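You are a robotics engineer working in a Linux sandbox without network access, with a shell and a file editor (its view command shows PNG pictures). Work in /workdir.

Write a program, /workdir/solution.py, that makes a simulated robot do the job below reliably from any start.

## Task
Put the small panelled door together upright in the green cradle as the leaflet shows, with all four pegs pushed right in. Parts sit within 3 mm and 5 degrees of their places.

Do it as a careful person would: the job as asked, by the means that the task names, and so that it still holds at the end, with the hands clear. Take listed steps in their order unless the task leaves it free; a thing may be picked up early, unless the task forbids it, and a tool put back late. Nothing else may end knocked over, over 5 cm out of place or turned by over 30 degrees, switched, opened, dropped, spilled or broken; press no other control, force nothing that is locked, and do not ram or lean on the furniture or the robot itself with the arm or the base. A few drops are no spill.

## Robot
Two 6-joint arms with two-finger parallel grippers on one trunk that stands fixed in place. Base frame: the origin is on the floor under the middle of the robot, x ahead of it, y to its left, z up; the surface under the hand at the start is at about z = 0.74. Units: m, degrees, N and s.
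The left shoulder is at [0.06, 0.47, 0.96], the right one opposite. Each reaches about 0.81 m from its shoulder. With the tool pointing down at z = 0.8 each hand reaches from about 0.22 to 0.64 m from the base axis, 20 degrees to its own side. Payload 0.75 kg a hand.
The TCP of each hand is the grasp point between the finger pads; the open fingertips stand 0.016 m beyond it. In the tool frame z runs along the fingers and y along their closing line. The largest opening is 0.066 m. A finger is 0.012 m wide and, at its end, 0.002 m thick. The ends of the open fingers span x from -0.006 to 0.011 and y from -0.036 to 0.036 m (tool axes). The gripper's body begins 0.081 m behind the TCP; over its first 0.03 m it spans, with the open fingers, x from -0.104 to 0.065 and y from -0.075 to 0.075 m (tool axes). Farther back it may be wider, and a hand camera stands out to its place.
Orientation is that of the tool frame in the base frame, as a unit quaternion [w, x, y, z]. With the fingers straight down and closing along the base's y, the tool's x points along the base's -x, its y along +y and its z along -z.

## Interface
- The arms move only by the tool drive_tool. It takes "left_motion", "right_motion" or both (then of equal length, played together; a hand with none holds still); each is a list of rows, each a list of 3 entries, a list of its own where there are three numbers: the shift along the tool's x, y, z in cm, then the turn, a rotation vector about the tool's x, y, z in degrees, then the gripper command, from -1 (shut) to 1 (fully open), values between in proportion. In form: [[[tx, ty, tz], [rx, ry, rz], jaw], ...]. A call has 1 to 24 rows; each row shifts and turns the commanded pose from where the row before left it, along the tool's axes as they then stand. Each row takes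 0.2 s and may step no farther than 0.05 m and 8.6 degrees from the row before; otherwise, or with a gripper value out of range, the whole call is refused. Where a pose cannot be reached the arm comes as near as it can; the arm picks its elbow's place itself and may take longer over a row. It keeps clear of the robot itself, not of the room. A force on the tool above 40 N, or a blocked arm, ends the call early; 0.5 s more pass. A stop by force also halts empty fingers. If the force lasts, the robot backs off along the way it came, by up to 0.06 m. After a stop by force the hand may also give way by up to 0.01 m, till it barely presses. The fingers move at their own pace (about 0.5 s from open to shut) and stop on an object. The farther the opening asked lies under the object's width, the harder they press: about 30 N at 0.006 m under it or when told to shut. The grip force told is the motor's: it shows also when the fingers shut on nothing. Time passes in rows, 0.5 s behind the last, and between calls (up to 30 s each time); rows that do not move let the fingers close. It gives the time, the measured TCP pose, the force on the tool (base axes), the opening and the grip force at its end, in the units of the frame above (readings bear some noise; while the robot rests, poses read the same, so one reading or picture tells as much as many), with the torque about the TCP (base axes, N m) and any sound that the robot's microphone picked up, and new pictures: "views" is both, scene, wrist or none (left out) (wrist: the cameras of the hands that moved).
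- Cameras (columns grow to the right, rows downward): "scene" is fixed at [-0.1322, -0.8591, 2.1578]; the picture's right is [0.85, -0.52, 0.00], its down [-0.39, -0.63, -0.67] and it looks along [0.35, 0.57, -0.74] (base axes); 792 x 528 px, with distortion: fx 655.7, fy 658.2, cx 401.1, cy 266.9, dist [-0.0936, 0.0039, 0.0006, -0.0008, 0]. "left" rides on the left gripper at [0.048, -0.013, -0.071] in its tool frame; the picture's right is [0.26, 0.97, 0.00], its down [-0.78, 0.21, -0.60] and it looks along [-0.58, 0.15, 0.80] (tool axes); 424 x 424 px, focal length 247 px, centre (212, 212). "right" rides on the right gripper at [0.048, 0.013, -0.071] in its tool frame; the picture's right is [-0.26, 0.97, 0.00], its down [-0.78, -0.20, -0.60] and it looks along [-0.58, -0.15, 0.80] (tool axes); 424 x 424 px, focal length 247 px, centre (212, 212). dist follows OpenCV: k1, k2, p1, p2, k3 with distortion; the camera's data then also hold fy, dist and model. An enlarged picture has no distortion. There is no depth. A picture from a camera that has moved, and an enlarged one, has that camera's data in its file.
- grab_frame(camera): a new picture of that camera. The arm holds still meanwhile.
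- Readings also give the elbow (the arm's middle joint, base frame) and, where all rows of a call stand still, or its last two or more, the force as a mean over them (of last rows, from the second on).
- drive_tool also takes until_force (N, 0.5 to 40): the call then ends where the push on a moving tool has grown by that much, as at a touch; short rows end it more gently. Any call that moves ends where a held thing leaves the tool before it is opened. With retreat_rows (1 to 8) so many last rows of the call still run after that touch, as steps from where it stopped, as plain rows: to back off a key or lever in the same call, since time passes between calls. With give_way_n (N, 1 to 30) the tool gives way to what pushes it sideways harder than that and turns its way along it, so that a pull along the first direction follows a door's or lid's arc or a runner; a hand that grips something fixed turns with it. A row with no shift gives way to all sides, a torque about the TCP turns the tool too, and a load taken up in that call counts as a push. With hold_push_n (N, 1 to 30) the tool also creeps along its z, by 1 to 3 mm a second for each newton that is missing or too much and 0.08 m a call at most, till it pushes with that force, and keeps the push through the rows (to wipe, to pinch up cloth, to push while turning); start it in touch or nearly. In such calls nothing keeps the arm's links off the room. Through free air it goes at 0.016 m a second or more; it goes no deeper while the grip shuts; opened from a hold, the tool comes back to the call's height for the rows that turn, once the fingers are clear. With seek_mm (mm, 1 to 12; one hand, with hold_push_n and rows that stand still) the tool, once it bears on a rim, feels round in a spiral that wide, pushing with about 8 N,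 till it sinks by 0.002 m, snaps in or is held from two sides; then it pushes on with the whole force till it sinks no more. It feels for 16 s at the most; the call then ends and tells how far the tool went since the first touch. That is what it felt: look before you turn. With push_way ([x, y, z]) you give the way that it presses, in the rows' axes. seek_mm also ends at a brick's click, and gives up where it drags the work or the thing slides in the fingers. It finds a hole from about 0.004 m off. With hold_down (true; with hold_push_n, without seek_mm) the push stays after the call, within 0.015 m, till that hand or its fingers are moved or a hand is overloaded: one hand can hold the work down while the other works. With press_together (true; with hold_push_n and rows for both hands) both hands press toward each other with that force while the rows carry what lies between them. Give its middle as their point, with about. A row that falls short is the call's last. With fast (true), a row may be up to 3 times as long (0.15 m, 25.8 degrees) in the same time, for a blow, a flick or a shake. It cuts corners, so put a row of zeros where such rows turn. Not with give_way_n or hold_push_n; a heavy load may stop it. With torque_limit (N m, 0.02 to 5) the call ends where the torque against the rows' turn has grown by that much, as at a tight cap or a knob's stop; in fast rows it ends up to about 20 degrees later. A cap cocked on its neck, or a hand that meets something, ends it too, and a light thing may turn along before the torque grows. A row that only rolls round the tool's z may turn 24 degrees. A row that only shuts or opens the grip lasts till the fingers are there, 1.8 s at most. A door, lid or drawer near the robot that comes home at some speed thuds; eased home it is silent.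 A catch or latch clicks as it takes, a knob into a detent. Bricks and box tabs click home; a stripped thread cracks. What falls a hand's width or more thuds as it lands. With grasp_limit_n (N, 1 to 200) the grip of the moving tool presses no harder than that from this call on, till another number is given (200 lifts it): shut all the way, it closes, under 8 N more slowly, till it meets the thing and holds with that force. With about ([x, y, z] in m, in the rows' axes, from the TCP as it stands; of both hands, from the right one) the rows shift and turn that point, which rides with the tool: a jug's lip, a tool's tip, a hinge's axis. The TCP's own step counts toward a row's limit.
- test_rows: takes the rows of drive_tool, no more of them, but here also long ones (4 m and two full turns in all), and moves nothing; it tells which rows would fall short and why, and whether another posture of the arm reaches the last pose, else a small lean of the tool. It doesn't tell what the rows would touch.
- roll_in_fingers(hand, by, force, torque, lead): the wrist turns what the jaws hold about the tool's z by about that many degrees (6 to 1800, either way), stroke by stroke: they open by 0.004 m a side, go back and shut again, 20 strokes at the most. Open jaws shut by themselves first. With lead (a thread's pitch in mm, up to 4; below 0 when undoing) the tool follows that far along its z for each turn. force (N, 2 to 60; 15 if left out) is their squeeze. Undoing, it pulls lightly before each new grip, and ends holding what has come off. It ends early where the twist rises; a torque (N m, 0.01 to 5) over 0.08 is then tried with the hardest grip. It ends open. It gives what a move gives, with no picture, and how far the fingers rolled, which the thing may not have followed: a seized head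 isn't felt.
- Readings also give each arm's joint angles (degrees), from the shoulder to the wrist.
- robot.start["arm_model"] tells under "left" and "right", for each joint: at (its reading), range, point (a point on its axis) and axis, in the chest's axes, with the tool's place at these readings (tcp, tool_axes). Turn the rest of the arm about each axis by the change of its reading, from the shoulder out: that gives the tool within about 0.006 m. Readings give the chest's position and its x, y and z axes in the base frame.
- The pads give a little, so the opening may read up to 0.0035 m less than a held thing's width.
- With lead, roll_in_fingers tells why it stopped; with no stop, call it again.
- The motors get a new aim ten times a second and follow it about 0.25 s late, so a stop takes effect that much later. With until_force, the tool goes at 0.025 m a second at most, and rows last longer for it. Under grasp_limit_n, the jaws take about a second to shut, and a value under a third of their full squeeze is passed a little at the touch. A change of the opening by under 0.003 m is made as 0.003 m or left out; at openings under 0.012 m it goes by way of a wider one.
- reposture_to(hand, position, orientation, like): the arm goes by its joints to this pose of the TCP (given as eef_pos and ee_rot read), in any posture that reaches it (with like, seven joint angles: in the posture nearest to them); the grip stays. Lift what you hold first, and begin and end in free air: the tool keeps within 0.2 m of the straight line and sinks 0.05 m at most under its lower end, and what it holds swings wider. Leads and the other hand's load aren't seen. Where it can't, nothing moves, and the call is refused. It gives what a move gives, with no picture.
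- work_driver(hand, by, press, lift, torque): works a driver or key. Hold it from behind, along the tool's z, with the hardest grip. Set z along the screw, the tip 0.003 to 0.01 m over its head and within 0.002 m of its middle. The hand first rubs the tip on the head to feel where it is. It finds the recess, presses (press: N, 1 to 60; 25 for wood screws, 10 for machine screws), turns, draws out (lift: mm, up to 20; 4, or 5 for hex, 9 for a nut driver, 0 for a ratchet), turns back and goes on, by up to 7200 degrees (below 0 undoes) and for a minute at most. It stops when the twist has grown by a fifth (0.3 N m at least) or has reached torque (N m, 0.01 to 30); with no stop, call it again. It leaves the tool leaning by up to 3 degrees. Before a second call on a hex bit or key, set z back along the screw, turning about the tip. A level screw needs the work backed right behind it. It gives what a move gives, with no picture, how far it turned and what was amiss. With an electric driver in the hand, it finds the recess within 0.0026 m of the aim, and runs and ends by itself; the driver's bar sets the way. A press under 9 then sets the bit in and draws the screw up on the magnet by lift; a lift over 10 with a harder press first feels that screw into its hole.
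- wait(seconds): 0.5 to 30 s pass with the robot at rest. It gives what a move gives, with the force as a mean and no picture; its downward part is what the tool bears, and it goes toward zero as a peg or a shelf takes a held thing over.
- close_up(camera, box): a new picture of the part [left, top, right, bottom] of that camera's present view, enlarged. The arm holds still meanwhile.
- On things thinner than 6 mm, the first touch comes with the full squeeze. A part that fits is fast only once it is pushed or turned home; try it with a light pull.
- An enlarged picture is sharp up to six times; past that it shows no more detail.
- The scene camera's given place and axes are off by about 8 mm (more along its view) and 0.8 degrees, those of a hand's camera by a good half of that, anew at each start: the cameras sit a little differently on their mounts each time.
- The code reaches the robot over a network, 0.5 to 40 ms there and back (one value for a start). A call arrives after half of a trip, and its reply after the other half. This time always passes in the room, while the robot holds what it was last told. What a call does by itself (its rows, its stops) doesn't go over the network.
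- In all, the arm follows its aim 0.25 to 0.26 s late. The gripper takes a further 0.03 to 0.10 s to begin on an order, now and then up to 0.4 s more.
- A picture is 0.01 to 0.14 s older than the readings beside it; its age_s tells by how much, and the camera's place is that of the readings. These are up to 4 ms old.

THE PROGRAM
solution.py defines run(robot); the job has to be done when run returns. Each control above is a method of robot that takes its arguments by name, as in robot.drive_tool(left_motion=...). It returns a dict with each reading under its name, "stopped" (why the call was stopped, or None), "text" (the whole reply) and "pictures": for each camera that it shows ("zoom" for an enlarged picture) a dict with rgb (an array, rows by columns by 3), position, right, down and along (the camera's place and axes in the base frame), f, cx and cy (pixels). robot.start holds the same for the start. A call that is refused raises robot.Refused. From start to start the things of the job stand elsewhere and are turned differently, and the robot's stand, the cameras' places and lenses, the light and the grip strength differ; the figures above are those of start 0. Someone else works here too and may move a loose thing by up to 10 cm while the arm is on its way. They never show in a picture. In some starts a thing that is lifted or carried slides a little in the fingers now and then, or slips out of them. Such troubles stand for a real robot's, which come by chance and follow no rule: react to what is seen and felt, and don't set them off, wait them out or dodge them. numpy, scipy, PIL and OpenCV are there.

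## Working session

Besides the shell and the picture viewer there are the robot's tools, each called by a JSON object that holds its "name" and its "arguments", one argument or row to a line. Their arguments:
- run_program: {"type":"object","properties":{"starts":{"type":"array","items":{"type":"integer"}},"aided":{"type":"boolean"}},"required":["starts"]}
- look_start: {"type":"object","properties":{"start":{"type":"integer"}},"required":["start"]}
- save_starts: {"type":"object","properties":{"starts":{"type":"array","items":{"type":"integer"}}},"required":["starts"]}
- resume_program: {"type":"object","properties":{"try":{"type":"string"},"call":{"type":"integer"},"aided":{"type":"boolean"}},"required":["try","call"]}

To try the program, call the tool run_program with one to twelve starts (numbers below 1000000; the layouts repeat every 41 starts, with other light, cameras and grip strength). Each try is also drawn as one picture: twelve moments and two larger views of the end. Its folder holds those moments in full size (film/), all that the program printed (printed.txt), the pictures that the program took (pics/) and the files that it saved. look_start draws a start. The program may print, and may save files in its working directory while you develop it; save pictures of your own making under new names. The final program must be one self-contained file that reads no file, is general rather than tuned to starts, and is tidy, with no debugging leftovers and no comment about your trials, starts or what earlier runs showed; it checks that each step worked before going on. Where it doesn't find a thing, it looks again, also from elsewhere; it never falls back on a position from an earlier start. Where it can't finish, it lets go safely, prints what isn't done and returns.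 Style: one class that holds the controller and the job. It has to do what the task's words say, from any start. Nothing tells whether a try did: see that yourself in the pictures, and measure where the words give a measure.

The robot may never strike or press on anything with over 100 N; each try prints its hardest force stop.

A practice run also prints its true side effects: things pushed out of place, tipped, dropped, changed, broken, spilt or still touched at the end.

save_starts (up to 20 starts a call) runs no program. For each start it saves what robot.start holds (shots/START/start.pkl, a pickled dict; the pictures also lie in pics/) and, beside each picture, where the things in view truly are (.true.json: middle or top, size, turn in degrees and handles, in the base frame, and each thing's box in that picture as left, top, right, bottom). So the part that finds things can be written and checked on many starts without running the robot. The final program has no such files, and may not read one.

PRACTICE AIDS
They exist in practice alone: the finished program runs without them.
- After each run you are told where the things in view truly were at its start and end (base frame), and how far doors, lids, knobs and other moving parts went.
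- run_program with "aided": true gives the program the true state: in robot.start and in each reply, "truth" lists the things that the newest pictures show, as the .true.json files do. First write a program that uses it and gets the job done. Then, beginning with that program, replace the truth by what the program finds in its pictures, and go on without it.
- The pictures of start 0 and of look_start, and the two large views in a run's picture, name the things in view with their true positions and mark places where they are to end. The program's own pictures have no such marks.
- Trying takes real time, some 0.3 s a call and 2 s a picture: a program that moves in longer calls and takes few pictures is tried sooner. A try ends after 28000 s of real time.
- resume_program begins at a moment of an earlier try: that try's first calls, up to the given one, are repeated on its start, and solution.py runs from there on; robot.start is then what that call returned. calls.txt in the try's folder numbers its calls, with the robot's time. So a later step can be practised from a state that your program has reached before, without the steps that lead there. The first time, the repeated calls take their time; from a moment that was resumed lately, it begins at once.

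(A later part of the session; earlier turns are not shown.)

```bash
cd /workdir/dev; cat src/a_geo.py src/b_kit.py
```

```text
"""Puts the panelled door together in its cradle.

Lengths are in mm, joint angles in degrees and twists in mm and radians. Unless a name says
otherwise, a pose is a 4 x 4 matrix in the frame of the kit's board: the origin lies on the board
under the middle of the cradle, x points away from the robot, y to its left and z up.
"""
import contextlib
import itertools
from types import SimpleNamespace as Bag

import cv2
import numpy as np
from scipy.spatial.transform import Rotation

X, Y, Z = 0, 1, 2
ORIGIN = np.zeros(3)


class Setback(Exception):
    """A step went wrong; the message says how."""


def ensure(condition, trouble):
    if not condition:
        raise Setback(trouble)


# ---------------------------------------------------------------- poses

def pose_of(rotation, position):
    rotation, position = np.asarray(rotation, float), np.asarray(position, float)
    pose = np.zeros(np.broadcast_shapes(rotation.shape[:-2], position.shape[:-1]) + (4, 4))
    pose[..., :3, :3], pose[..., :3, 3], pose[..., 3, 3] = rotation, position, 1
    return pose


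def shift(x=0.0, y=0.0, z=0.0):
    return pose_of(np.eye(3), np.stack(np.broadcast_arrays(x, y, z), -1))


def turn(axis, degrees):
    angle = np.radians(degrees)
    pose = np.tile(np.eye(4), np.shape(angle) + (1, 1))
    i, j = (axis + 1) % 3, (axis + 2) % 3
    pose[..., i, i] = pose[..., j, j] = np.cos(angle)
    pose[..., j, i], pose[..., i, j] = np.sin(angle), -np.sin(angle)
    return pose


def inv(pose):
    back = np.swapaxes(pose[..., :3, :3], -1, -2)
    return pose_of(back, -(back @ pose[..., :3, 3:])[..., 0])


def apply(pose, points):
    """Moves points (..., 3); a stack of poses gives a stack of results."""
    points = np.asarray(points, float)
    moved = points.reshape(-1, 3) @ np.swapaxes(pose[..., :3, :3], -1, -2) + pose[..., None, :3, 3]
    return moved.reshape(pose.shape[:-2] + points.shape)


def motion(twist):
    twist = np.asarray(twist, float)
    rotation = Rotation.from_rotvec(twist[..., 3:].reshape(-1, 3)).as_matrix()
    return pose_of(rotation.reshape(twist.shape[:-1] + (3, 3)), twist[..., :3])


def twist_of(pose):
    vector = Rotation.from_matrix(pose[..., :3, :3].reshape(-1, 3, 3)).as_rotvec()
    return np.concatenate([pose[..., :3, 3], vector.reshape(pose.shape[:-2] + (3,))], -1)


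def six(mm, degrees):
    """A twist from lengths and angles, each given as one number or as three."""
    return np.concatenate([np.broadcast_to(mm, 3), np.radians(np.broadcast_to(degrees, 3))])


def adjoint(pose):
    """Carries a twist from the frame of the pose to the frame in which the pose is given."""
    rotation = pose[:3, :3]
    return np.block([[rotation, np.cross(pose[:3, 3], rotation.T).T], [np.zeros((3, 3)), rotation]])


def norm(vectors):
    return np.linalg.norm(vectors, axis=-1)


def unit(vectors):
    return vectors / (norm(vectors)[..., None] + 1e-12)


def grid(*axes):
    return np.array(list(itertools.product(*axes)), float).T


# ---------------------------------------------------------------- convex blocks of eight corners

def box(x0, x1, y0, y1, z0, z1):
    return grid((x0, x1), (y0, y1), (z0, z1)).T


def face_normals(blocks):
    a, b, c, d = np.array([[0, 1, 3, 2], [4, 5, 7, 6], [0, 1, 5, 4], [2, 3, 7, 6], [0, 2, 6, 4], [1, 3, 7, 5]]).T
    normals = unit(np.cross(blocks[:, c] - blocks[:, a], blocks[:, d] - blocks[:, b]))
    outward = (blocks[:, a] + blocks[:, c]) / 2 - blocks.mean(1, keepdims=True)
    return normals * np.sign((normals * outward).sum(-1, keepdims=True))


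def separation(first, second, axes):
    """The distance between paired blocks along the best of their given axes; below 0 they overlap."""
    a, b = (np.ascontiguousarray((blocks @ axes.transpose(0, 2, 1)).transpose(1, 0, 2)) for blocks in (first, second))
    return np.maximum(a.min(0) - b.max(0), b.min(0) - a.max(0)).max(1)


def clearance(moving, fixed, enough):
    """For each set of moving blocks (n, m, 8, 3), the gap to the fixed ones, between 0 and enough."""
    corners = np.ascontiguousarray(moving.transpose(2, 3, 0, 1))
    rough = np.full(moving.shape[:2] + (len(fixed),), -np.inf, np.float32)
    for low, high, bottom, top in zip(corners.min(0), corners.max(0), fixed.min(1).T, fixed.max(1).T):
        np.maximum(rough, np.maximum(low[..., None] - top, bottom - high[..., None]), out=rough)
    gaps = np.full(len(moving), float(enough))
    n, m, k = np.nonzero(rough < enough)
    order = np.argsort(rough[n, m, k])
    for some in np.array_split(order, len(order) // 1500 + 1):
        some = some[np.maximum(rough[n[some], m[some], k[some]], 0) < gaps[n[some]]]
        first, second = moving[n[some], m[some]], fixed[k[some]]
        gap = separation(first, second, np.concatenate([face_normals(first), face_normals(second)], 1))
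        close = gap < gaps[n[some]]
        first, second = first[close], second[close]
        edges = [blocks[:, [1, 3, 5, 7, 2, 4]] - blocks[:, [0, 2, 4, 6, 0, 0]] for blocks in (first, second)]
        crossed = unit(np.cross(edges[0][:, :, None], edges[1][:, None, [0, 4, 5]]).reshape(-1, 18, 3) + 1e-6)
        gap[close] = np.maximum(gap[close], separation(first, second, crossed))
        np.minimum.at(gaps, n[some], np.maximum(gap, 0))
    return gaps


def hidden(eye, points, blocks, grown=-0.03):
    """Tells for each point whether a block stands between it and the eye."""
    result = np.zeros(len(points), bool)
    rays = (points - eye).astype(np.float32)
    centres = blocks.mean(1) - eye
    radii = norm(blocks - blocks.mean(1, keepdims=True)).max(1) + abs(grown)
    along = unit(rays) @ centres.T
    ray, block = np.nonzero((norm(centres) ** 2 - along ** 2 < radii ** 2) & (along > -radii))
    normals = face_normals(blocks)
    room = ((blocks - eye) @ normals.transpose(0, 2, 1)).max(1) + grown
    slope = np.einsum('nfi,ni->nf', normals[block], rays[ray]) + 1e-9
    reach = room[block] / slope
    enter = np.where(slope < 0, reach, 0).max(1, initial=0)
    leave = np.where(slope > 0, reach, 1).min(1, initial=1)
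    result[ray[enter < leave]] = True
    return result


# ---------------------------------------------------------------- the arms

UPPER_ARM, FOREARM, HAND, CRANK = 305.9, 300.0, 199.7, 11.31
JOINT_LOW = np.array([-120, -70, CRANK + 13, -168, 12, -170])
JOINT_HIGH = np.array([120, 67, 150, 168, 116, 170])
JOINT_LEVER = np.array([11.0, 11.0, 8.0, 4.0, 4.0, 2.5])
FULL_OPENING = 66.0
FINGERTIP = np.array([2.5, 0.0, 16.0])


def links(q):
    """The frames after each of the six joints, from the shoulder; the last one is the tool's."""
    q = np.moveaxis(np.asarray(q, float), -1, 0)
    steps = [turn(Z, q[0]), turn(Y, q[1] + CRANK), shift(z=UPPER_ARM) @ turn(Y, q[2] - CRANK),
             shift(z=FOREARM) @ turn(Z, q[3]), turn(Y, q[4]), turn(Z, q[5]) @ shift(z=HAND)]
    return np.stack(list(itertools.accumulate(steps, np.matmul)), -3)


def forward(q):
    return links(q)[..., 5, :, :]


def inverse(tool):
    """The joint angles for tool poses given from the shoulder; out of reach the elbow is straight."""
    wrist = tool[..., :3, 3] - HAND * tool[..., :3, 2]
    bend = np.arccos(np.clip((norm(wrist) ** 2 - UPPER_ARM ** 2 - FOREARM ** 2) / (2 * UPPER_ARM * FOREARM), -1, 1))
    lean = (np.arctan2(norm(wrist[..., :2]), wrist[..., 2])
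            - np.arctan2(FOREARM * np.sin(bend), UPPER_ARM + FOREARM * np.cos(bend)))
    waist = np.arctan2(wrist[..., 1], wrist[..., 0])
    rest = inv(turn(Z, np.degrees(waist)) @ turn(Y, np.degrees(lean + bend))) @ tool
    q = [waist, lean, bend, np.arctan2(rest[..., 1, 2], rest[..., 0, 2]),
         np.arccos(np.clip(rest[..., 2, 2], -1, 1)), np.arctan2(rest[..., 2, 1], -rest[..., 2, 0])]
    return np.degrees(np.stack(q, -1)) + [0, -CRANK, CRANK, 0, 0, 0]


def jacobian(q, point=ORIGIN):
    """The twist of a point of the hand (by default the TCP) per degree of each joint."""
    frames = links(q)
    axes = np.stack([frames[..., joint, :3, axis] for joint, axis in enumerate((Z, Y, Y, Z, Y, Z))], -2)
    place = apply(frames[..., 5, :, :], point)
    speeds = np.cross(axes, place[..., None, :] - frames[..., :3, 3])
    return np.radians(np.swapaxes(np.concatenate([speeds, axes], -1), -1, -2))


def gravity(q, load=0.0):
    """The torques in N m that the links' weights and a load in kg put on the joints."""
    hand = -9.81e-3 * np.degrees(0.65 * jacobian(q, [-10, 0, -100]) + load * jacobian(q))[..., Z, :]
    upper, fore = np.sin(np.radians(q[..., 1] + CRANK)), np.sin(np.radians(q[..., 1] + q[..., 2]))
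    hand[..., 1] += 3.8 * upper + 1.32 * fore
    hand[..., 2] += 1.32 * fore
    return hand


def hand_blocks(side, opening):
    """The hand in its tool frame: the two fingers first, then the body and the camera."""
    finger = np.array([[-26, 3, -50], [-2.5, 0, 16.3], [-15, 30, -50], [-2.5, 2, 16.3],
                       [31, 3, -50], [7.5, 0, 16.3], [21, 30, -50], [7.5, 2, 16.3]]) + [0, opening / 2, 0]
    root, lens = box(-26, 31, opening / 2 - 8, opening / 2 + 30, -72, -50), -13 * side
    return np.array([finger, finger * [1, -1, 1], root, root * [1, -1, 1],
                     box(-22, 22, -76, 76, -101, -70), box(-34, 34, -76, 76, -102, -88),
                     box(-31, 31, -31, 31, -228, -100), box(-106, -54, -24, 24, -145, -104),
                     box(-56, -28, -22, 22, -139, -118), box(36, 68, lens - 25, lens + 25, -112, -64)])


def camera_mount(side):
    axes = np.array([[0.256 * side, 0.9666, 0], [-0.776, 0.205 * side, -0.5965], [-0.5765, 0.1535 * side, 0.8026]])
    return pose_of(Rotation.from_matrix(axes.T).as_matrix(), [48, -13 * side, -71])


# ---------------------------------------------------------------- the kit

def ring(centre, axis, radius):
    angles = np.linspace(0, 2 * np.pi, 17)
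    points = np.tile(np.array(centre, float), (17, 1))
    points[:, (axis + 1) % 3] += radius * np.cos(angles)
    points[:, (axis + 2) % 3] += radius * np.sin(angles)
    return np.stack([points[:-1], points[1:]], 1)


def shape_of(edges, blocks, hull, rods=(), doubt=0.1):
    """Edges to be seen, solid blocks that hide them, a simpler hull to keep clear of, and the edges' doubt."""
    low, high = hull.min((0, 1)), hull.max((0, 1))
    return Bag(edges=np.array(edges), blocks=np.array(blocks), hull=hull, rods=rods, doubt=doubt,
               middle=(low + high) / 2, size=high - low, axis=np.eye(3)[np.argmax(high - low)])


def joinery(boxes, cuts=(), holes=(), hull=None, doubt=0.06):
    """A shape made of boxes less cuts, with the mouths of its peg holes as (centre, radius)."""
    boxes, cuts = (np.array(item, float).reshape(-1, 3, 2) for item in (boxes, cuts))
    ticks = [np.unique(np.concatenate([boxes, cuts])[:, axis]) for axis in range(3)]
    middles = np.stack(np.meshgrid(*[(t[1:] + t[:-1]) / 2 for t in ticks], indexing='ij'), -1)[..., None, :]
    in_box, in_cut = (((middles > b[:, :, 0]) & (middles < b[:, :, 1])).all(-1).any(-1) for b in (boxes, cuts))
    solid = in_box & ~in_cut
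    edges = [edge for centre, radius in holes for edge in ring(centre, X, radius)]
    for axis in range(3):
        i, j = (axis + 1) % 3, (axis + 2) % 3
        cells = np.pad(solid.transpose(i, j, axis), 1).astype(int)
        around = cells[1:, 1:] + cells[1:, :-1] + cells[:-1, 1:] + cells[:-1, :-1]
        for count in (1, 3):
            change = np.diff((around == count).astype(int), axis=2)
            for (a, b, start), (_, _, end) in zip(np.argwhere(change == 1), np.argwhere(change == -1)):
                edge = np.zeros((2, 3))
                edge[:, i], edge[:, j], edge[:, axis] = ticks[i][a], ticks[j][b], ticks[axis][[start, end]]
                edges.append(edge)
    blocks, uncovered = [], solid.copy()
    for low in np.argwhere(solid):
        if uncovered[tuple(low)]:
            high = low + 1
            for axis in (Z, Y, X):
                while (high[axis] < solid.shape[axis]
                       and solid[tuple(map(slice, low, high + np.eye(3, dtype=int)[axis]))].all()):
                    high[axis] += 1
            uncovered[tuple(map(slice, low, high))] = False
            blocks.append(box(*[ticks[axis][end[axis]] for axis in range(3) for end in (low, high)]))
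    hull = np.array([box(*item.ravel()) for item in (boxes if hull is None else np.array(hull))])
    return shape_of(edges, blocks, hull, doubt=doubt)


def turned(rods, rings):
    """A shape turned about z: rods are (from, to, radius) and rings are (height, radius)."""
    cores = np.array([box(-0.9 * r, 0.9 * r, -0.37 * r, 0.37 * r, low, high) for low, high, r in rods])
    return shape_of(np.concatenate([ring((0, 0, z), Z, r) for z, r in rings]),
                    apply(turn(Z, np.arange(0, 180, 45)), cores).reshape(-1, 8, 3),
                    np.array([box(-r, r, -r, r, low, high) for low, high, r in rods]), rods)


def rail(height, groove):
    return joinery([(-10, 10, -88.6, 88.6, 0, height), (-3.45, 3.45, -125, 125, 0, height)],
                   [(-3.85, 3.85, -98, 98, *groove)],
                   [((x, y, height / 2), 4.85) for x in (-3.45, 3.45) for y in (-HOLE_Y, HOLE_Y)])


def grips(kind, axis, width, xs, ys, zs):
    """Tool poses in a part's frame with the fingertips at given spots, closing along an axis.

    A grip costs more the less of the pads it uses and the less room it leaves the part to slide down.
    """
    x, y, z, angle, flip = grid(xs, ys, zs, np.arange(0, 360, 7.5), (0, 180))
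    across = (turn(Z, 90), np.eye(4), turn(X, 90))[axis]
    tools = shift(x, y, z) @ turn(axis, angle) @ across @ turn(Z, flip) @ shift(*-FINGERTIP)
    hull = SHAPES[kind].hull
    if SHAPES[kind].rods:
        core = apply(inv(tools), grid([0], [0], np.arange(*SHAPES[kind].rods[-1][:2], 0.4)).T) - FINGERTIP
        covered = ((abs(core[..., X]) < 4.5) & (core[..., Z] < -1)).sum(-1)
    else:
        pad = apply(tools, grid(np.arange(-2, 8, 1.5), [width / 2 - 0.3], np.arange(15.5, 5, -1.5)).T)[:, :, None]
        covered = ((pad > hull.min(1)) & (pad < hull.max(1))).all(-1).any(-1).sum(-1)
    usable = (covered >= 8) & (clearance(apply(tools, hand_blocks(0, width)[2:]), hull, 8) >= 8)
    shallow = np.maximum(0, 1 - (hull[..., Z].max() - z[usable]) / 19.5)
    return Bag(tools=tools[usable], width=width, costs=12 / covered[usable] + 8 * shallow)


def lying(shape):
    """The pose in which a shape lies along x with its middle at the origin, on its broad side."""
    along = turn(Y, 97 if shape.rods else 90) if shape.axis[Z] else turn(Z, 90) @ turn(Y, 90)
    return along @ shift(*-shape.middle)


HOLE_Y = 107.0
SHAPES = {
    'board': joinery([(-210, 109.5, -389.5, 389.5, -18, 0), (17, 63, 177, 381, 0, 34.6),
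                      (-46, 66, -350, -190, 0, 24.5), (-105.4, -75, 169.4, 351, 0, 15.8),
                      (-49.7, -35.5, -102, 102, 0, 8), (-25, 25, 145.5, 160, 0, 8), (-25, 25, -160, -145.5, 0, 8)],
                     doubt=0.3),
    'cradle': joinery([(-35, 35, -145, 145, 0, 45), (10.45, 35, -145, 145, 0, 75)],
                      [(-10.45, 10.45, -125.5, 125.5, 36, 80)]),
    'bottom rail': rail(44, (35, 45)),
    'top rail': rail(36, (-1, 9)),
    'stile': joinery([(-9.87, 9.87, -17.85, 17.85, 0, 209.9)],
                     [(-3.9, 3.9, -20, 20, 173.5, 211), (-3.9, 3.9, -20, 20, -1, 44.5), (-3.9, 3.9, -20, -8.9, -1, 211)],
                     [((x, 0, z), 4.4) for x in (-9.87, 9.87) for z in (22, 192)]),
    'muntin': joinery([(-10, -3.85, -15, 15, 8.4, 137.4), (3.85, 10, -15, 15, 8.4, 137.4),
                       (-3.5, 3.5, -6, 6, 0, 145.8), (-3.85, 3.85, -6, 6, 8.4, 137.4)],
                      hull=[(-10, 10, -15, 15, 8.4, 137.4), (-3.5, 3.5, -6, 6, 0, 145.8)]),
    'panel': joinery([(-3.2, 3.2, -22.35, 22.35, 0, 145.9)], doubt=0.15),
    'peg': turned([(2, 19, 4), (19, 29.6, 7)], [(0, 2.4), (19, 7), (29.6, 7), (31.2, 5.4)]),
}
WEIGHTS = {'bottom rail': 0.11, 'top rail': 0.09, 'stile': 0.075, 'muntin': 0.045, 'panel': 0.03, 'peg': 0.002}

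# The board's racks, and where parts are first looked for on it.
KIT_PLACES = [('cradle', 0, 0), ('bottom rail', -100, 0), ('top rail', -165, 0), ('stile', 40, 350), ('stile', 40, 275),
              ('muntin', 40, 205), *[('panel', x, y) for x in (-30, 50) for y in (-225, -315)],
              *[('peg', -90, y) for y in (335, 285, 235, 185)]]
SEARCH_SPOTS = np.array([(-90, y, 30) for y in (0, 150, -150, 310, -310)]
                        + [(110, y, 50) for y in (0, 200, -200)] + [(0, y, 30) for y in (460, -460)], float)

# What stands around the board: the table, a wall, the leaflet, and other things at the table's far end.
ROOM = np.array([box(-270, 600, -1500, 700, -200, -19), box(-900, 600, 625, 900, -200, 900),
                 box(185, 400, -260, 300, -19, 290), box(-270, 600, -1500, -560, -19, 50)])

# How far a part in the door may move when the door is touched, and when it is pushed itself.
PLAY = {'bottom rail': six((0.25, 0.3, 0.03), (0.02, 0.1, 0.08)), 'top rail': six((0.7, 0.7, 0.3), (0.1, 0.3, 0.3)),
        'stile': six((0.25, 0.3, 0.05), (0.25, 0.25, 0.4)), 'muntin': six((0.2, 0.4, 0.05), (0.15, 0.2, 0.5)),
        'panel': six((0.3, 0.5, 0.05), (0.15, 0.2, 0.5)), 'peg': six(0.5, (1, 1, 0))}
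UPSET = {'bottom rail': six((1, 1, 4), (1.5, 2, 0.5)), 'top rail': six((2, 2, 4), (1.5, 1, 1)),
         'stile': six((0.5, 1, 2), (2, 1.2, 1)), 'muntin': six((0.5, 4, 1.5), (1.5, 2, 1)),
         'panel': six((1, 5, 2), (2, 2, 3)), 'peg': six((0.7, 0.7, 5), (3, 3, 0))}

# How near to its place a part's middle must be to be home, and to be in its joint at all.
HOME = {'bottom rail': six((2, 2, 1.8), (1, 3, 1)), 'top rail': six((2.5, 2.5, 1.8), (1, 3, 2)),
        'stile': six((2.8, 2.2, 2), (1.5, 2, 3)), 'muntin': six((2.5, 2.3, 2), (2, 3, 4)),
        'panel': six((2.5, 2.8, 2), (2, 3, 4)), 'peg': six((3.5, 3.5, 1.8), (12, 12, 180))}
ENGAGED = {'bottom rail': six((5, 6, 12), (4, 12, 3)), 'top rail': six((5, 6, 14), (5, 8, 3)),
           'stile': six((6, 8, 30), (5, 5, 5)), 'muntin': six((5, 25, 6), (6, 5, 8)),
           'panel': six((6, 9, 14), (5, 5, 15)), 'peg': six((5, 5, 15), (20, 20, 180))}

ALONG_RAIL = (-45, -30, -15, 0, 15, 30, 45)
GRIPS = {
    'bottom rail': [grips('bottom rail', X, 20, [0], ALONG_RAIL, (12, 24, 28, 32, 36, 39)),
                    grips('bottom rail', Z, 44, (-5, 5), (-30, 0, 30), [22])],
    'top rail': [grips('top rail', X, 20, [0], ALONG_RAIL, (9, 16, 27)),
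                 grips('top rail', Z, 36, (-5, 5), (-30, 0, 30), [18])],
    'stile': [grips('stile', X, 20, [0], (-8, 0, 8), range(55, 175, 20)),
              grips('stile', Y, 35.8, (-8, -3, 3, 8), [0], range(55, 175, 20))],
    'muntin': [grips('muntin', X, 20, [0], [0], range(45, 135, 20)),
               grips('muntin', Y, 30, (-8, -3, 3, 8), [0], range(45, 135, 20))],
    'panel': [grips('panel', X, 6.5, [0], (-10, 0, 10), (45, 65, 85, 105, 125, 138)),
              grips('panel', Y, 44.7, (-5, -3, -1, 0, 1, 3, 5), [0], (45, 73, 100, 126, 143, 145))],
    'peg': [grips('peg', Y, 14, (-2.5, 0, 2.5), [0], (22.5, 24.5))],
}
```

```bash
cd /workdir/dev; cat src/c_vis.py
```

```text
# ---------------------------------------------------------------- pictures

WRIST_FOCUS, WRIST_SIZE = 246.9, 424


def view_of(picture):
    """A picture without distortion, its logarithm, and the camera's reported pose in the base frame."""
    rgb, f = picture['rgb'], picture['f']
    centre = np.array([picture['cx'], picture['cy']]) - 0.5
    if picture.get('dist') is not None:
        given, wanted = (np.array([[f, 0, centre[0]], [0, fy, centre[1]], [0, 0, 1]]) for fy in (picture['fy'], f))
        rgb = cv2.undistort(rgb, given, np.array(picture['dist'], float), None, wanted)
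    axes = Rotation.from_matrix(np.array([picture['right'], picture['down'], picture['along']]).T).as_matrix()
    return Bag(rgb=rgb, image=cv2.GaussianBlur(np.log(rgb.astype(np.float32) + 20), (0, 0), 0.7), f=f, centre=centre,
               size=np.array(rgb.shape[1::-1]), reported=pose_of(axes, np.array(picture['position']) * 1000),
               maps={}, mask=1, toll=0)


def project(view, points):
    """The pixels of points given in the camera's frame."""
    return view.centre + view.f * points[..., :2] / np.maximum(points[..., 2:], 1e-3)


def image_normals(points, directions):
    along = unit(directions[..., :2] * points[..., 2:] - points[..., :2] * directions[..., 2:])
    return np.stack([-along[..., 1], along[..., 0]], -1)


def outline(view, shape, pose, step):
    """Points every step pixels along a shape's edges, for its pose in the camera's frame.

    Gives them with their directions in the shape's own frame, and the number of each one's edge.
    """
    edges, eye = [shape.edges], inv(pose)[:3, 3]
    for low, high, radius in shape.rods:
        side = radius * unit(np.array([-eye[1], eye[0], 0]))
        edges.append([[sign * side + [0, 0, z] for z in (low, high)] for sign in (1, -1)])
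    edges = np.concatenate(edges)
    seen = apply(pose, edges)
    first, last = np.zeros(len(edges)), np.ones(len(edges))
    for border in ([view.f, 0, view.centre[0] - 3], [-view.f, 0, view.size[0] - 4 - view.centre[0]],
                   [0, view.f, view.centre[1] - 3], [0, -view.f, view.size[1] - 4 - view.centre[1]]):
        a, b = (seen @ border).T
        cross = a / np.where(a == b, 1e-9, a - b)
        first = np.where(a < 0, np.maximum(first, np.where(b < 0, 2, cross)), first)
        last = np.where((b < 0) & (a >= 0), np.minimum(last, cross), last)
    start, end = (seen[:, 0] + t[:, None] * (seen[:, 1] - seen[:, 0]) for t in (first, last))
    length = norm(project(view, start) - project(view, end)) * (last > first)
    counts = (length / step + np.arange(len(edges)) * 0.618 % 0.9).astype(int)
    number = np.repeat(np.arange(len(edges)), counts)
    share = (np.arange(len(number)) - (np.cumsum(counts) - counts)[number] + 0.5) / counts[number]
    share = share * start[number, 2] / (share * start[number, 2] + (1 - share) * end[number, 2])
    directions = edges[number, 1] - edges[number, 0]
    share = first[number] + share * (last - first)[number]
    return edges[number, 0] + share[:, None] * directions, unit(directions), number


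def find_edges(view, pixels, normals, radii):
    """How far along its normal the likeliest edge lies from each pixel, and whether there is one."""
    reach = int(np.ceil(radii.max()))
    steps = np.arange(-reach - 2, reach + 3)
    line = pixels[:, None] + steps[:, None] * normals[:, None]
    colour = 0
    for aside in range(-2, 3):
        spots = (line + aside * normals[:, None, ::-1] * [1, -1]).astype(np.float32)
        colour = colour + cv2.remap(view.image, spots[..., 0], spots[..., 1], cv2.INTER_LINEAR,
                                    borderMode=cv2.BORDER_REPLICATE)
    contrast, light = norm(colour[:, 3:-1] - colour[:, 1:-3]) / 10, np.exp(colour / 5)
    slope = norm(light[:, 2:] - light[:, :-2])
    before, here, after, steps = slope[:, :-2], slope[:, 1:-1], slope[:, 2:], steps[2:-2]
    peaks = (here >= before) & (here > after) & (contrast > 0.02) & (abs(steps) <= radii[:, None] + 0.5)
    merit = peaks * np.sqrt(np.minimum(contrast, 0.3)) * np.exp(-0.5 * (steps / (0.6 * radii[:, None])) ** 2)
    best = (np.arange(len(merit)), merit.argmax(1))
    between = 0.5 * (before[best] - after[best]) / np.minimum(before[best] - 2 * here[best] + after[best], -1e-9)
    return steps[best[1]] + between, merit[best] > 0


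def edge_maps(view, blur):
    """For eight directions, how much more of an edge there is near each pixel than is usual around it.

    Edges count only within the view's mask, and there they must exceed its toll.
    """
    if blur not in view.maps:
        dx, dy = (cv2.Sobel(view.image, cv2.CV_32F, *order) / 8 for order in ((1, 0), (0, 1)))
        slopes = [norm(dx * np.cos(a) + dy * np.sin(a)).astype(np.float32) for a in np.arange(8) * np.pi / 8]
        maps = []
        for k, slope in enumerate(slopes):
            edge = np.clip(slope - slopes[k - 4] - 0.005, 0, 0.06) / 0.06 * view.mask
            edge = cv2.GaussianBlur(cv2.dilate(edge, np.ones((2 * int(blur / 2) + 1,) * 2)), (0, 0), blur * 0.7)
            maps.append(np.pad(edge - (0.5 * cv2.blur(edge, (31, 31)) + view.toll) * view.mask, 1))
        view.maps[blur] = np.array(maps)
    return view.maps[blur]


def match(view, points, directions, poses, blur):
    """How well edge points fit the picture for each of many poses in the camera's frame."""
    maps, scores = edge_maps(view, blur), []
    points, directions = points.astype(np.float32), directions.astype(np.float32)
    for some in np.array_split(poses.astype(np.float32), 1 + len(poses) * len(points) // 300000):
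        axes = some[:, :3, :3].transpose(0, 2, 1)
        seen, ahead = points @ axes + some[:, None, :3, 3], directions @ axes
        along = ahead[..., :2] * seen[..., 2:] - seen[..., :2] * ahead[..., 2:]
        way = np.rint(np.arctan2(along[..., 0], -along[..., 1]) * 8 / np.pi).astype(int) % 8
        pixels = np.clip(project(view, seen) + 1.5, 0, view.size + 1).astype(int)
        scores.append(maps[way, pixels[..., 1], pixels[..., 0]].mean(1))
    return np.concatenate(scores)


def hunt(view, points, directions, place, spread, random, count=3000):
    """The twist, of about the covariance spread, at which place(twists) makes the edge points fit best."""
    keep = random.permutation(len(points))[:250]
    points, directions, root = points[keep], directions[keep], np.linalg.cholesky(spread)
    draws = random.normal(size=(count, 6)) * random.uniform(0.3, 1.5, (count, 1))
    moved = project(view, apply(place(draws[:100] @ root.T), points)) - project(view, apply(place(np.zeros(6)), points))
    pixels = np.median(norm(moved)) + 0.5
    for blur in [b for b in (8, 4) if b < pixels / 2.5] + [2, 1]:
        scores = match(view, points, directions, place(draws @ root.T), blur) - 0.001 * norm(draws) ** 2
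        best = draws[np.argsort(-scores)[:40]]
        scatter = random.normal(size=(40, count // 60, 6)) * min(0.5, 0.8 * blur / pixels)
        draws = np.concatenate([best, (best[:, None] + scatter).reshape(-1, 6)])
    return best[0] @ root.T
```

```bash
cd /workdir/dev; cat src/d_ctl.py
```

```text
# ---------------------------------------------------------------- the robot

TABLE_HEIGHT = 740.0
POINTING_DOWN = turn(Y, 180)
ROBOT_STAND = box(-400, 160, -700, 700, 0, 850)
MODEL_DOUBT = np.concatenate([six(25, 1.2), np.full(6, 3.0), six(3, 0.25)])
BACK_OFF, TAKING_SPARE, LEAVING_SPARE = 36.0, 5.0, 3.0
HANDOVER_COST, DETOUR_COST = 2.0, 40.0
SURE_MARGIN, DRAW = 30.0, 0.15
ROW_UNITS = six(10, 1)
JOINT_SETS = np.array(list(itertools.product((0, 1), repeat=6))[1:])

# What each joint's aim must lie beyond its place, in degrees: a constant, a share of the gravity
# torque, and the same two for the friction against its way of moving. These are learnt as it moves.
SLACK = np.array([[0, 0, 0.25, 0], [0.1, -0.2, 0.35, 0.06], [-0.2, -0.09, 0.3, 0.06],
                  [0, -0.8, 0.17, 0], [0, -0.65, 0.12, 0], [0, -0.5, 0.18, 0]])
SLACK_DOUBT = np.array([[0.1, 0.01, 0.08, 0.01], [0.2, 0.05, 0.12, 0.02], [0.2, 0.06, 0.1, 0.03],
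                        [0.1, 0.3, 0.06, 0.05], [0.1, 0.2, 0.05, 0.05], [0.1, 0.3, 0.08, 0.05]])
TREMOR, TREMOR_LENGTH = six(0.55, 0.09), 4.5


class DoorBuilder:
    """Sees the kit, drives the two arms and does the job."""

    def __init__(self, robot):
        self.robot = robot
        self.random = np.random.default_rng(0)
        self.base, self.touched, self.mates, self.spots = np.eye(4), False, (), ()
        self.parts = [Bag(kind=kind, shape=SHAPES[kind], pose=shift(x, y), rack=shift(x, y), arm=None, lost=False,
                          fitted=kind == 'cradle', rest=None if kind == 'cradle' else shift(x, y), support=None)
                      for kind, x, y in [('board', 0, 0)] + KIT_PLACES]
        doubts = [six(1e-3, 1e-4) if part.kind == 'board' else
                  six((1.5, 1.5, 0.05), (0.03, 0.03, 0.6)) if 'rail' in part.kind else
                  six((0.4, 0.4, 0.05), (0.02, 0.02, 0.15)) if part.kind == 'cradle' else
                  six((0.4, 0.4, 0.1), 0.5) for part in self.parts]
        self.spread = np.diag(np.concatenate(doubts) ** 2)
        for number, part in enumerate(self.parts):
            part.number, part.slots = number, slice(6 * number, 6 * number + 6)
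        self.arms = []
        for name, side in (('left', 1), ('right', -1)):
            shoulder = np.add(robot.start['chest position'], robot.start['arm_model'][name]['point'][1]) * 1000
            self.arms.append(Bag(
                name=name, side=side, signs=np.array([-side, 1, 1, -side, 1, -side]), shoulder=shift(*shoulder),
                mount=camera_mount(side), model=np.zeros(18), spread=np.diag(MODEL_DOUBT ** 2), sightings=[],
                slack=SLACK.copy(), drift=np.zeros(6), slack_spread=np.eye(4) * SLACK_DOUBT[:, None] ** 2,
                jaw=FULL_OPENING, part=None, grip=None, width=0, in_step=False, views=[]))
        self.read(robot.start)
        for arm in self.arms:
            arm.aim, arm.command = arm.q, forward(arm.q)

    # ------------------------------------------------------------ where the arms are

    def read(self, reply):
        """Takes in the readings; the finer tool pose sharpens the rounded joint angles."""
        for arm in self.arms:
            q = np.array(reply[arm.name + '_joint angles'])[[0, 1, 3, 4, 5, 6]] * arm.signs
            rotation = Rotation.from_quat(np.roll(reply[arm.name + '_ee_rot'], -1)).as_matrix()
            told = inv(arm.shoulder) @ pose_of(rotation, np.array(reply[arm.name + '_eef_pos']) * 1000)
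            weights = 1 / six(0.04, 0.035)
            system = np.vstack([jacobian(q) * weights[:, None], np.eye(6) / 0.03])
            misfit = np.concatenate([self.error(forward(q), told) * weights, np.zeros(6)])
            arm.q = q + np.linalg.lstsq(system, misfit, rcond=None)[0]
            arm.opening = reply[arm.name + '_grip_width'] * 1000
            if arm.part:
                arm.part.pose = self.tool(arm) @ arm.grip
        return reply

    @staticmethod
    def error(pose, goal, point=ORIGIN):
        """The shift of a point and the turn, in the common axes, that lead from a pose to a goal."""
        return np.concatenate([apply(goal, point) - apply(pose, point), twist_of(goal @ inv(pose))[3:]])

    def other(self, arm):
        return self.arms[arm is self.arms[0]]

    def root(self, arm, model=None):
        return self.base @ arm.shoulder @ motion((arm.model if model is None else model)[:6])

    def tool(self, arm, q=None, model=None):
        """The true tool pose, by the arm's learnt base pose and joint offsets."""
        model = arm.model if model is None else model
        return self.root(arm, model) @ forward((arm.q if q is None else q) + model[6:12])

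    def lens(self, arm, model=None):
        return arm.mount @ motion((arm.model if model is None else model)[12:])

    def joints(self, arm, tool):
        return inverse(inv(self.root(arm)) @ tool) - arm.model[6:12]

    def headroom(self, arm, tool):
        """The least distance of any joint from its limit at a tool pose; below 0 it is out of reach."""
        q = self.joints(arm, tool)
        room = np.minimum(q - JOINT_LOW, JOINT_HIGH - q)
        room[..., 2] = np.minimum(room[..., 2], room[..., 2] + arm.model[8])
        return room.min(-1)

    def calibrate(self, arm):
        """Fits the arm's base pose, joint offsets and camera mount to all its sightings of the board."""
        q, seen, weights = (np.array(column) for column in zip(*arm.sightings))

        def misfit(model):
            cameras = self.tool(arm, q, model) @ self.lens(arm, model)
            return (weights @ twist_of(inv(seen) @ cameras)[..., None])[..., 0]

        trust = np.ones(len(q))
        for _ in range(4):
            now = misfit(arm.model)
            slopes = np.stack([misfit(arm.model + step) - now for step in np.diag(MODEL_DOUBT * 1e-4)], -1) * 1e4
            system = (slopes * trust[:, None, None]).reshape(-1, 18)
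            spread = np.linalg.inv(system.T @ system + np.eye(18))
            change = -spread @ (system.T @ (now * trust[:, None]).ravel() + arm.model / MODEL_DOUBT)
            arm.model = arm.model + change * MODEL_DOUBT
            trust = 1 / np.sqrt(1 + (misfit(arm.model) ** 2).sum(1) / 20)
        arm.spread = spread * np.outer(MODEL_DOUBT, MODEL_DOUBT)

    # ------------------------------------------------------------ driving

    @staticmethod
    def tremor(q):
        """How much the motors' aims scatter, in degrees for each joint."""
        return norm(np.linalg.pinv(jacobian(q)) * TREMOR)

    def slack_terms(self, arm, q, way):
        torque = gravity(q, WEIGHTS[arm.part.kind] if arm.part else 0)
        way = way * np.maximum(0.15, 1 - self.tremor(q) * [0, 1.1, 1.3, 0, 0, 0])
        return np.stack(np.broadcast_arrays(1, torque, way, way * abs(torque)), -1)

    def aim_for(self, arm, q, way):
        """The aim under which joints that move in the given ways (-1, 0 or 1) come to rest at q."""
        return q + (self.slack_terms(arm, q, way) * arm.slack).sum(-1) + arm.drift

    def learn_slack(self, arm, aim, way):
        """Updates the slack of the joints that were pulled along by an aim."""
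        terms, noise = self.slack_terms(arm, arm.q, way), 0.08 ** 2 + self.tremor(arm.q) ** 2
        surprise = np.clip(aim - self.aim_for(arm, arm.q, way), -0.6, 0.6)
        for joint in np.flatnonzero(way):
            spread = arm.slack_spread[joint] + np.diag([0.01, 0, 0.005, 0]) ** 2
            gain = spread @ terms[joint] / (terms[joint] @ spread @ terms[joint] + noise[joint])
            arm.slack[joint] += gain * surprise[joint]
            arm.slack_spread[joint] = spread - np.outer(gain, terms[joint] @ spread)
            arm.drift[joint] += 0.6 * surprise[joint]

    def mind_the_grips(self):
        """Ends the step if a hand has lost its part."""
        for arm in self.arms:
            if arm.part and arm.opening < arm.width - 4.5:
                part, arm.part = arm.part, None
                part.arm, part.lost = None, True
                raise Setback(f'the {part.kind} slipped out of the fingers')

    def send(self, arm, aims):
        """Plays joint aims as rows; tells whether they all ran."""
        chain = [arm.aim]
        for aim in aims:
            step = twist_of(inv(forward(chain[-1])) @ forward(aim))
            count = int(max(norm(step[:3]) / 44, np.degrees(norm(step[3:])) / 7.8)) + 1
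            chain.extend(np.linspace(chain[-1], aim, count + 1)[1:])
        rows, arm.aim = [], chain[-1]
        for pose in forward(np.array(chain[1:])):
            step = np.round(twist_of(inv(arm.command) @ pose) / ROW_UNITS, 2)
            arm.command = arm.command @ motion(step * ROW_UNITS)
            rows.append([step[:3].tolist(), step[3:].tolist(), round(2 * arm.jaw / FULL_OPENING - 1, 2)])
        while rows:
            reply = self.read(self.robot.drive_tool(**{arm.name + '_motion': rows[:24]}))
            if reply['stopped'] or 'short' in reply['text']:
                arm.aim, arm.command, arm.in_step = arm.q, forward(arm.q), False
                break
            rows = rows[24:]
        self.mind_the_grips()
        return not rows

    def follow(self, arm, path, pace, touching=False):
        """Leads the arm through joint angles at pace mm a row and leaves it resting without strain."""
        start, points = arm.q, [arm.q]
        for goal in path:
            step = twist_of(inv(forward(points[-1])) @ forward(goal))
            length = max(norm(step[:3]), 230 * norm(step[3:]), 0.4 * abs((goal - points[-1]) * JOINT_LEVER).max())
            points.extend(np.linspace(points[-1], goal, int(length / pace) + 2)[1:])
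        if pace > 6:
            points[-1:] = [points[-2] + share * (points[-1] - points[-2]) for share in (0.65, 0.9, 1)]
        points = np.array(points)
        steps = np.diff(points, axis=0)
        ways = np.sign(steps) * (abs(steps) > 0.002)
        arm.drift *= np.exp(-(1 + norm(steps * JOINT_LEVER).sum()) / TREMOR_LENGTH)
        aims = self.aim_for(arm, points, np.vstack([ways[:1], ways]))
        done = self.send(arm, [*aims, aims[-1], aims[-1], aims[-1] if touching else self.aim_for(arm, points[-1], 0)])
        travel = norm((arm.q - start) * JOINT_LEVER)
        self.touched |= touching
        if arm.part:
            self.loosen([arm.part], six(min(0.3, 0.04 + travel / 300), min(0.08, 0.01 + travel / 1000)), self.tool(arm))
        if done and not touching:
            self.learn_slack(arm, aims[-1], ways[-1] * ((points[-1] - start) * ways[-1] > 0))
        return done

    def line(self, arm, start, goal, point=ORIGIN):
        """Joint angles that take a point of the hand straight from one tool pose to another."""
        step = self.error(start, goal, point)
        shares = np.linspace(0, 1, int(norm(step[:3]) / 12 + norm(step[3:]) * 15) + 2)[1:, None]
        about = apply(start, point)
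        return self.joints(arm, shift(*about) @ motion(shares * step) @ shift(*-about) @ start)

    def glide(self, arm, goal, pace=5.0, point=ORIGIN, touching=False):
        return self.follow(arm, self.line(arm, self.tool(arm), goal, point), pace, touching)

    def slopes(self, arm, point):
        """The twist of a point of the hand, in the common axes, per degree of each joint."""
        return np.kron(np.eye(2), self.root(arm)[:3, :3]) @ jacobian(arm.q + arm.model[6:12], point)

    def nudge(self, arm, goal, tolerance, point, touching=False):
        """Moves the fewest and finest joints that bring a point of the hand to a goal close by."""
        error = self.error(self.tool(arm), goal, point) / tolerance
        slopes = self.slopes(arm, point) / tolerance[:, None] * JOINT_SETS[:, None]
        squares = slopes.transpose(0, 2, 1) @ slopes
        nudges = np.linalg.solve(squares + 0.1 * np.eye(6), (error @ slopes)[..., None])
        left = ((error - (slopes @ nudges)[..., 0]) ** 2).sum(1) + 0.03 ** 2 * np.trace(squares, axis1=1, axis2=2)
        return self.follow(arm, [arm.q + nudges[left.argmin(), :, 0]], 1.5, touching)

    def settle(self, arm, goal, tolerance, point=ORIGIN, rounds=4, touching=False):
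        """Nudges the arm until a point of the hand is within tolerance of a goal; tells whether it is."""
        for remaining in range(rounds, -1, -1):
            if abs(self.error(self.tool(arm), goal, point) / tolerance).max() < 1:
                return True
            if not remaining or not self.nudge(arm, goal, tolerance, point, touching):
                return False

    def set_jaw(self, arm, opening):
        opening = float(np.clip(opening, 0, FULL_OPENING))
        if opening != arm.jaw:
            arm.jaw = opening
            self.send(arm, [arm.aim] * 4)

    def get_in_step(self, arm, q):
        """Goes to joint angles by naming the pose outright, after which the robot's aim is known."""
        pose = arm.shoulder @ forward(q)
        with contextlib.suppress(self.robot.Refused):
            reply = self.read(self.robot.reposture_to(
                hand=arm.name, position=(pose[:3, 3] / 1000).tolist(), like=np.insert(q * arm.signs, 2, 0).tolist(),
                orientation=np.roll(Rotation.from_matrix(pose[:3, :3]).as_quat(), 1).tolist()))
            arm.in_step = not reply['stopped']
            arm.aim = q if arm.in_step else arm.q
            arm.command = forward(arm.aim)

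    # ------------------------------------------------------------ finding a way

    def body(self, arm, q=None, opening=None, loaded=True):
        """The blocks of the hand, the arm's links and the part it holds, for any stack of joint angles."""
        frames = self.root(arm) @ links((arm.q if q is None else q) + arm.model[6:12])
        hand = hand_blocks(arm.side, arm.opening if opening is None else opening)
        blocks = [apply(frames[..., 5, :, :], hand),
                  apply(frames[..., 2, :, :], [box(-36, 36, -42, 42, -40, FOREARM + 25)]),
                  apply(frames[..., 1, :, :], [box(-70, 40, -45, 45, 0, UPPER_ARM)])]
        if arm.part and loaded:
            blocks.append(apply(frames[..., 5, :, :] @ arm.grip, arm.part.shape.hull))
        return np.concatenate(blocks, -3)

    def things(self, without=()):
        """The blocks of the room and of all parts that no hand holds."""
        blocks = [apply(part.pose, part.shape.hull) for part in self.parts
                  if not part.arm and not part.lost and not any(part is item for item in without)]
        return np.concatenate([ROOM, apply(self.base, [ROBOT_STAND]), *blocks])

    def route(self, arm, goal, margin, count):
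        """Joint angles that lead to a goal clear of everything and keep a held part over the board, or None.

        Two trees grow from the ends toward count random places until they meet.
        """
        fixed = np.concatenate([self.things(), self.body(self.other(arm))])
        ends = np.array([arm.q, goal])
        at_ends = clearance(self.body(arm, ends), fixed, margin)

        def length(a, b):
            return norm((a - b) * JOINT_LEVER)

        def depth(q):
            return apply(self.tool(arm, q) @ arm.grip, arm.part.shape.middle)[:, X] if arm.part else np.zeros(len(q))

        def free(q):
            needed = np.minimum(margin, (at_ends + 0.08 * np.maximum(length(q[:, None], ends) - 25, 0)).min(1)) - 1.5
            return ((clearance(self.body(arm, q), fixed, margin) >= np.maximum(needed, min(0.3, *at_ends)))
                    & (depth(q) > min(-150, *depth(ends)) - 600 / margin))

        def between(a, b):
            return np.linspace(a, b, int(length(a, b) / 14) + 3)[1:-1]

        def passable(a, b):
            q = between(a, b)
            return free(q[np.linspace(0, len(q) - 1, 7).astype(int)[1:-1]]).all() and free(q).all()

        def straightened(way):
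            farthest = next(k for k in range(len(way) - 1, 0, -1) if k == 1 or passable(way[0], way[k]))
            return way[:1] + (straightened(way[farthest:]) if farthest < len(way) - 1 else way[-1:])

        if passable(*ends):
            return [goal]
        share = np.clip(self.random.uniform(-0.7, 1.7, (count, 1)), 0, 1)
        lengths = self.random.uniform(40, 240, (2, count)) * (self.random.random((2, count)) < [[0.85], [0.5]])
        offsets = self.random.uniform((-1, -0.5, -0.1), (0.2, 0.5, 1), (count, 3)).T * lengths[0]
        tools = shift(*offsets) @ self.tool(arm, arm.q + share * (goal - arm.q)) @ shift(z=-lengths[1] / 2)
        places = np.clip(self.joints(arm, tools), JOINT_LOW + [0, 0, 5, 0, 0, 0], JOINT_HIGH)
        trees, found = [[[end]] for end in ends], []
        for place in places[free(places)]:
            branches = []
            for tree in trees:
                branch = min(tree, key=lambda nodes: length(nodes[-1], place) + 25 * len(nodes))
                q = between(branch[-1], place)
                reached = np.argmin(np.append(free(q), False))
                if reached == len(q):
                    branches.append(branch + [place])
                    tree.append(branches[-1])
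                elif reached > 6:
                    tree.append(branch + [q[reached - 4]])
            if len(branches) == 2:
                found.append(np.array(straightened(branches[0] + branches[1][-2::-1])))
            if len(found) == 4:
                break
        return min(found, key=lambda way: (length(way[1:], way[:-1]) + 150).sum())[1:] if found else None

    def move(self, arm, goal, give_way=True):
        """Takes the arm through free air to joint angles; tells whether it got there."""
        margin = 20 if len(arm.sightings) > 2 else 55
        if not arm.in_step:
            self.get_in_step(arm, self.aim_for(arm, arm.q, 0))
        other = self.other(arm)
        give_way = give_way and not other.part
        in_the_way = clearance(self.body(arm, goal[None]), self.body(other), margin)[0] < margin
        path = None if in_the_way and give_way else self.route(arm, goal, margin, 150)
        if path is None and give_way:
            self.park(other, False)
        for share, count in ((1, 150), (0.6, 300), (0.4, 800)):
            path = self.route(arm, goal, margin * share, count) if path is None else path
        return path is not None and all(self.follow(arm, [q], 20 if arm.part else 30) for q in path)

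    def rest_joints(self, arm):
        return inverse(shift(230, 20 * arm.side, 160) @ POINTING_DOWN)

    def park(self, arm, give_way=True):
        return abs(arm.q - self.rest_joints(arm)).max() < 3 or self.move(arm, self.rest_joints(arm), give_way)
```

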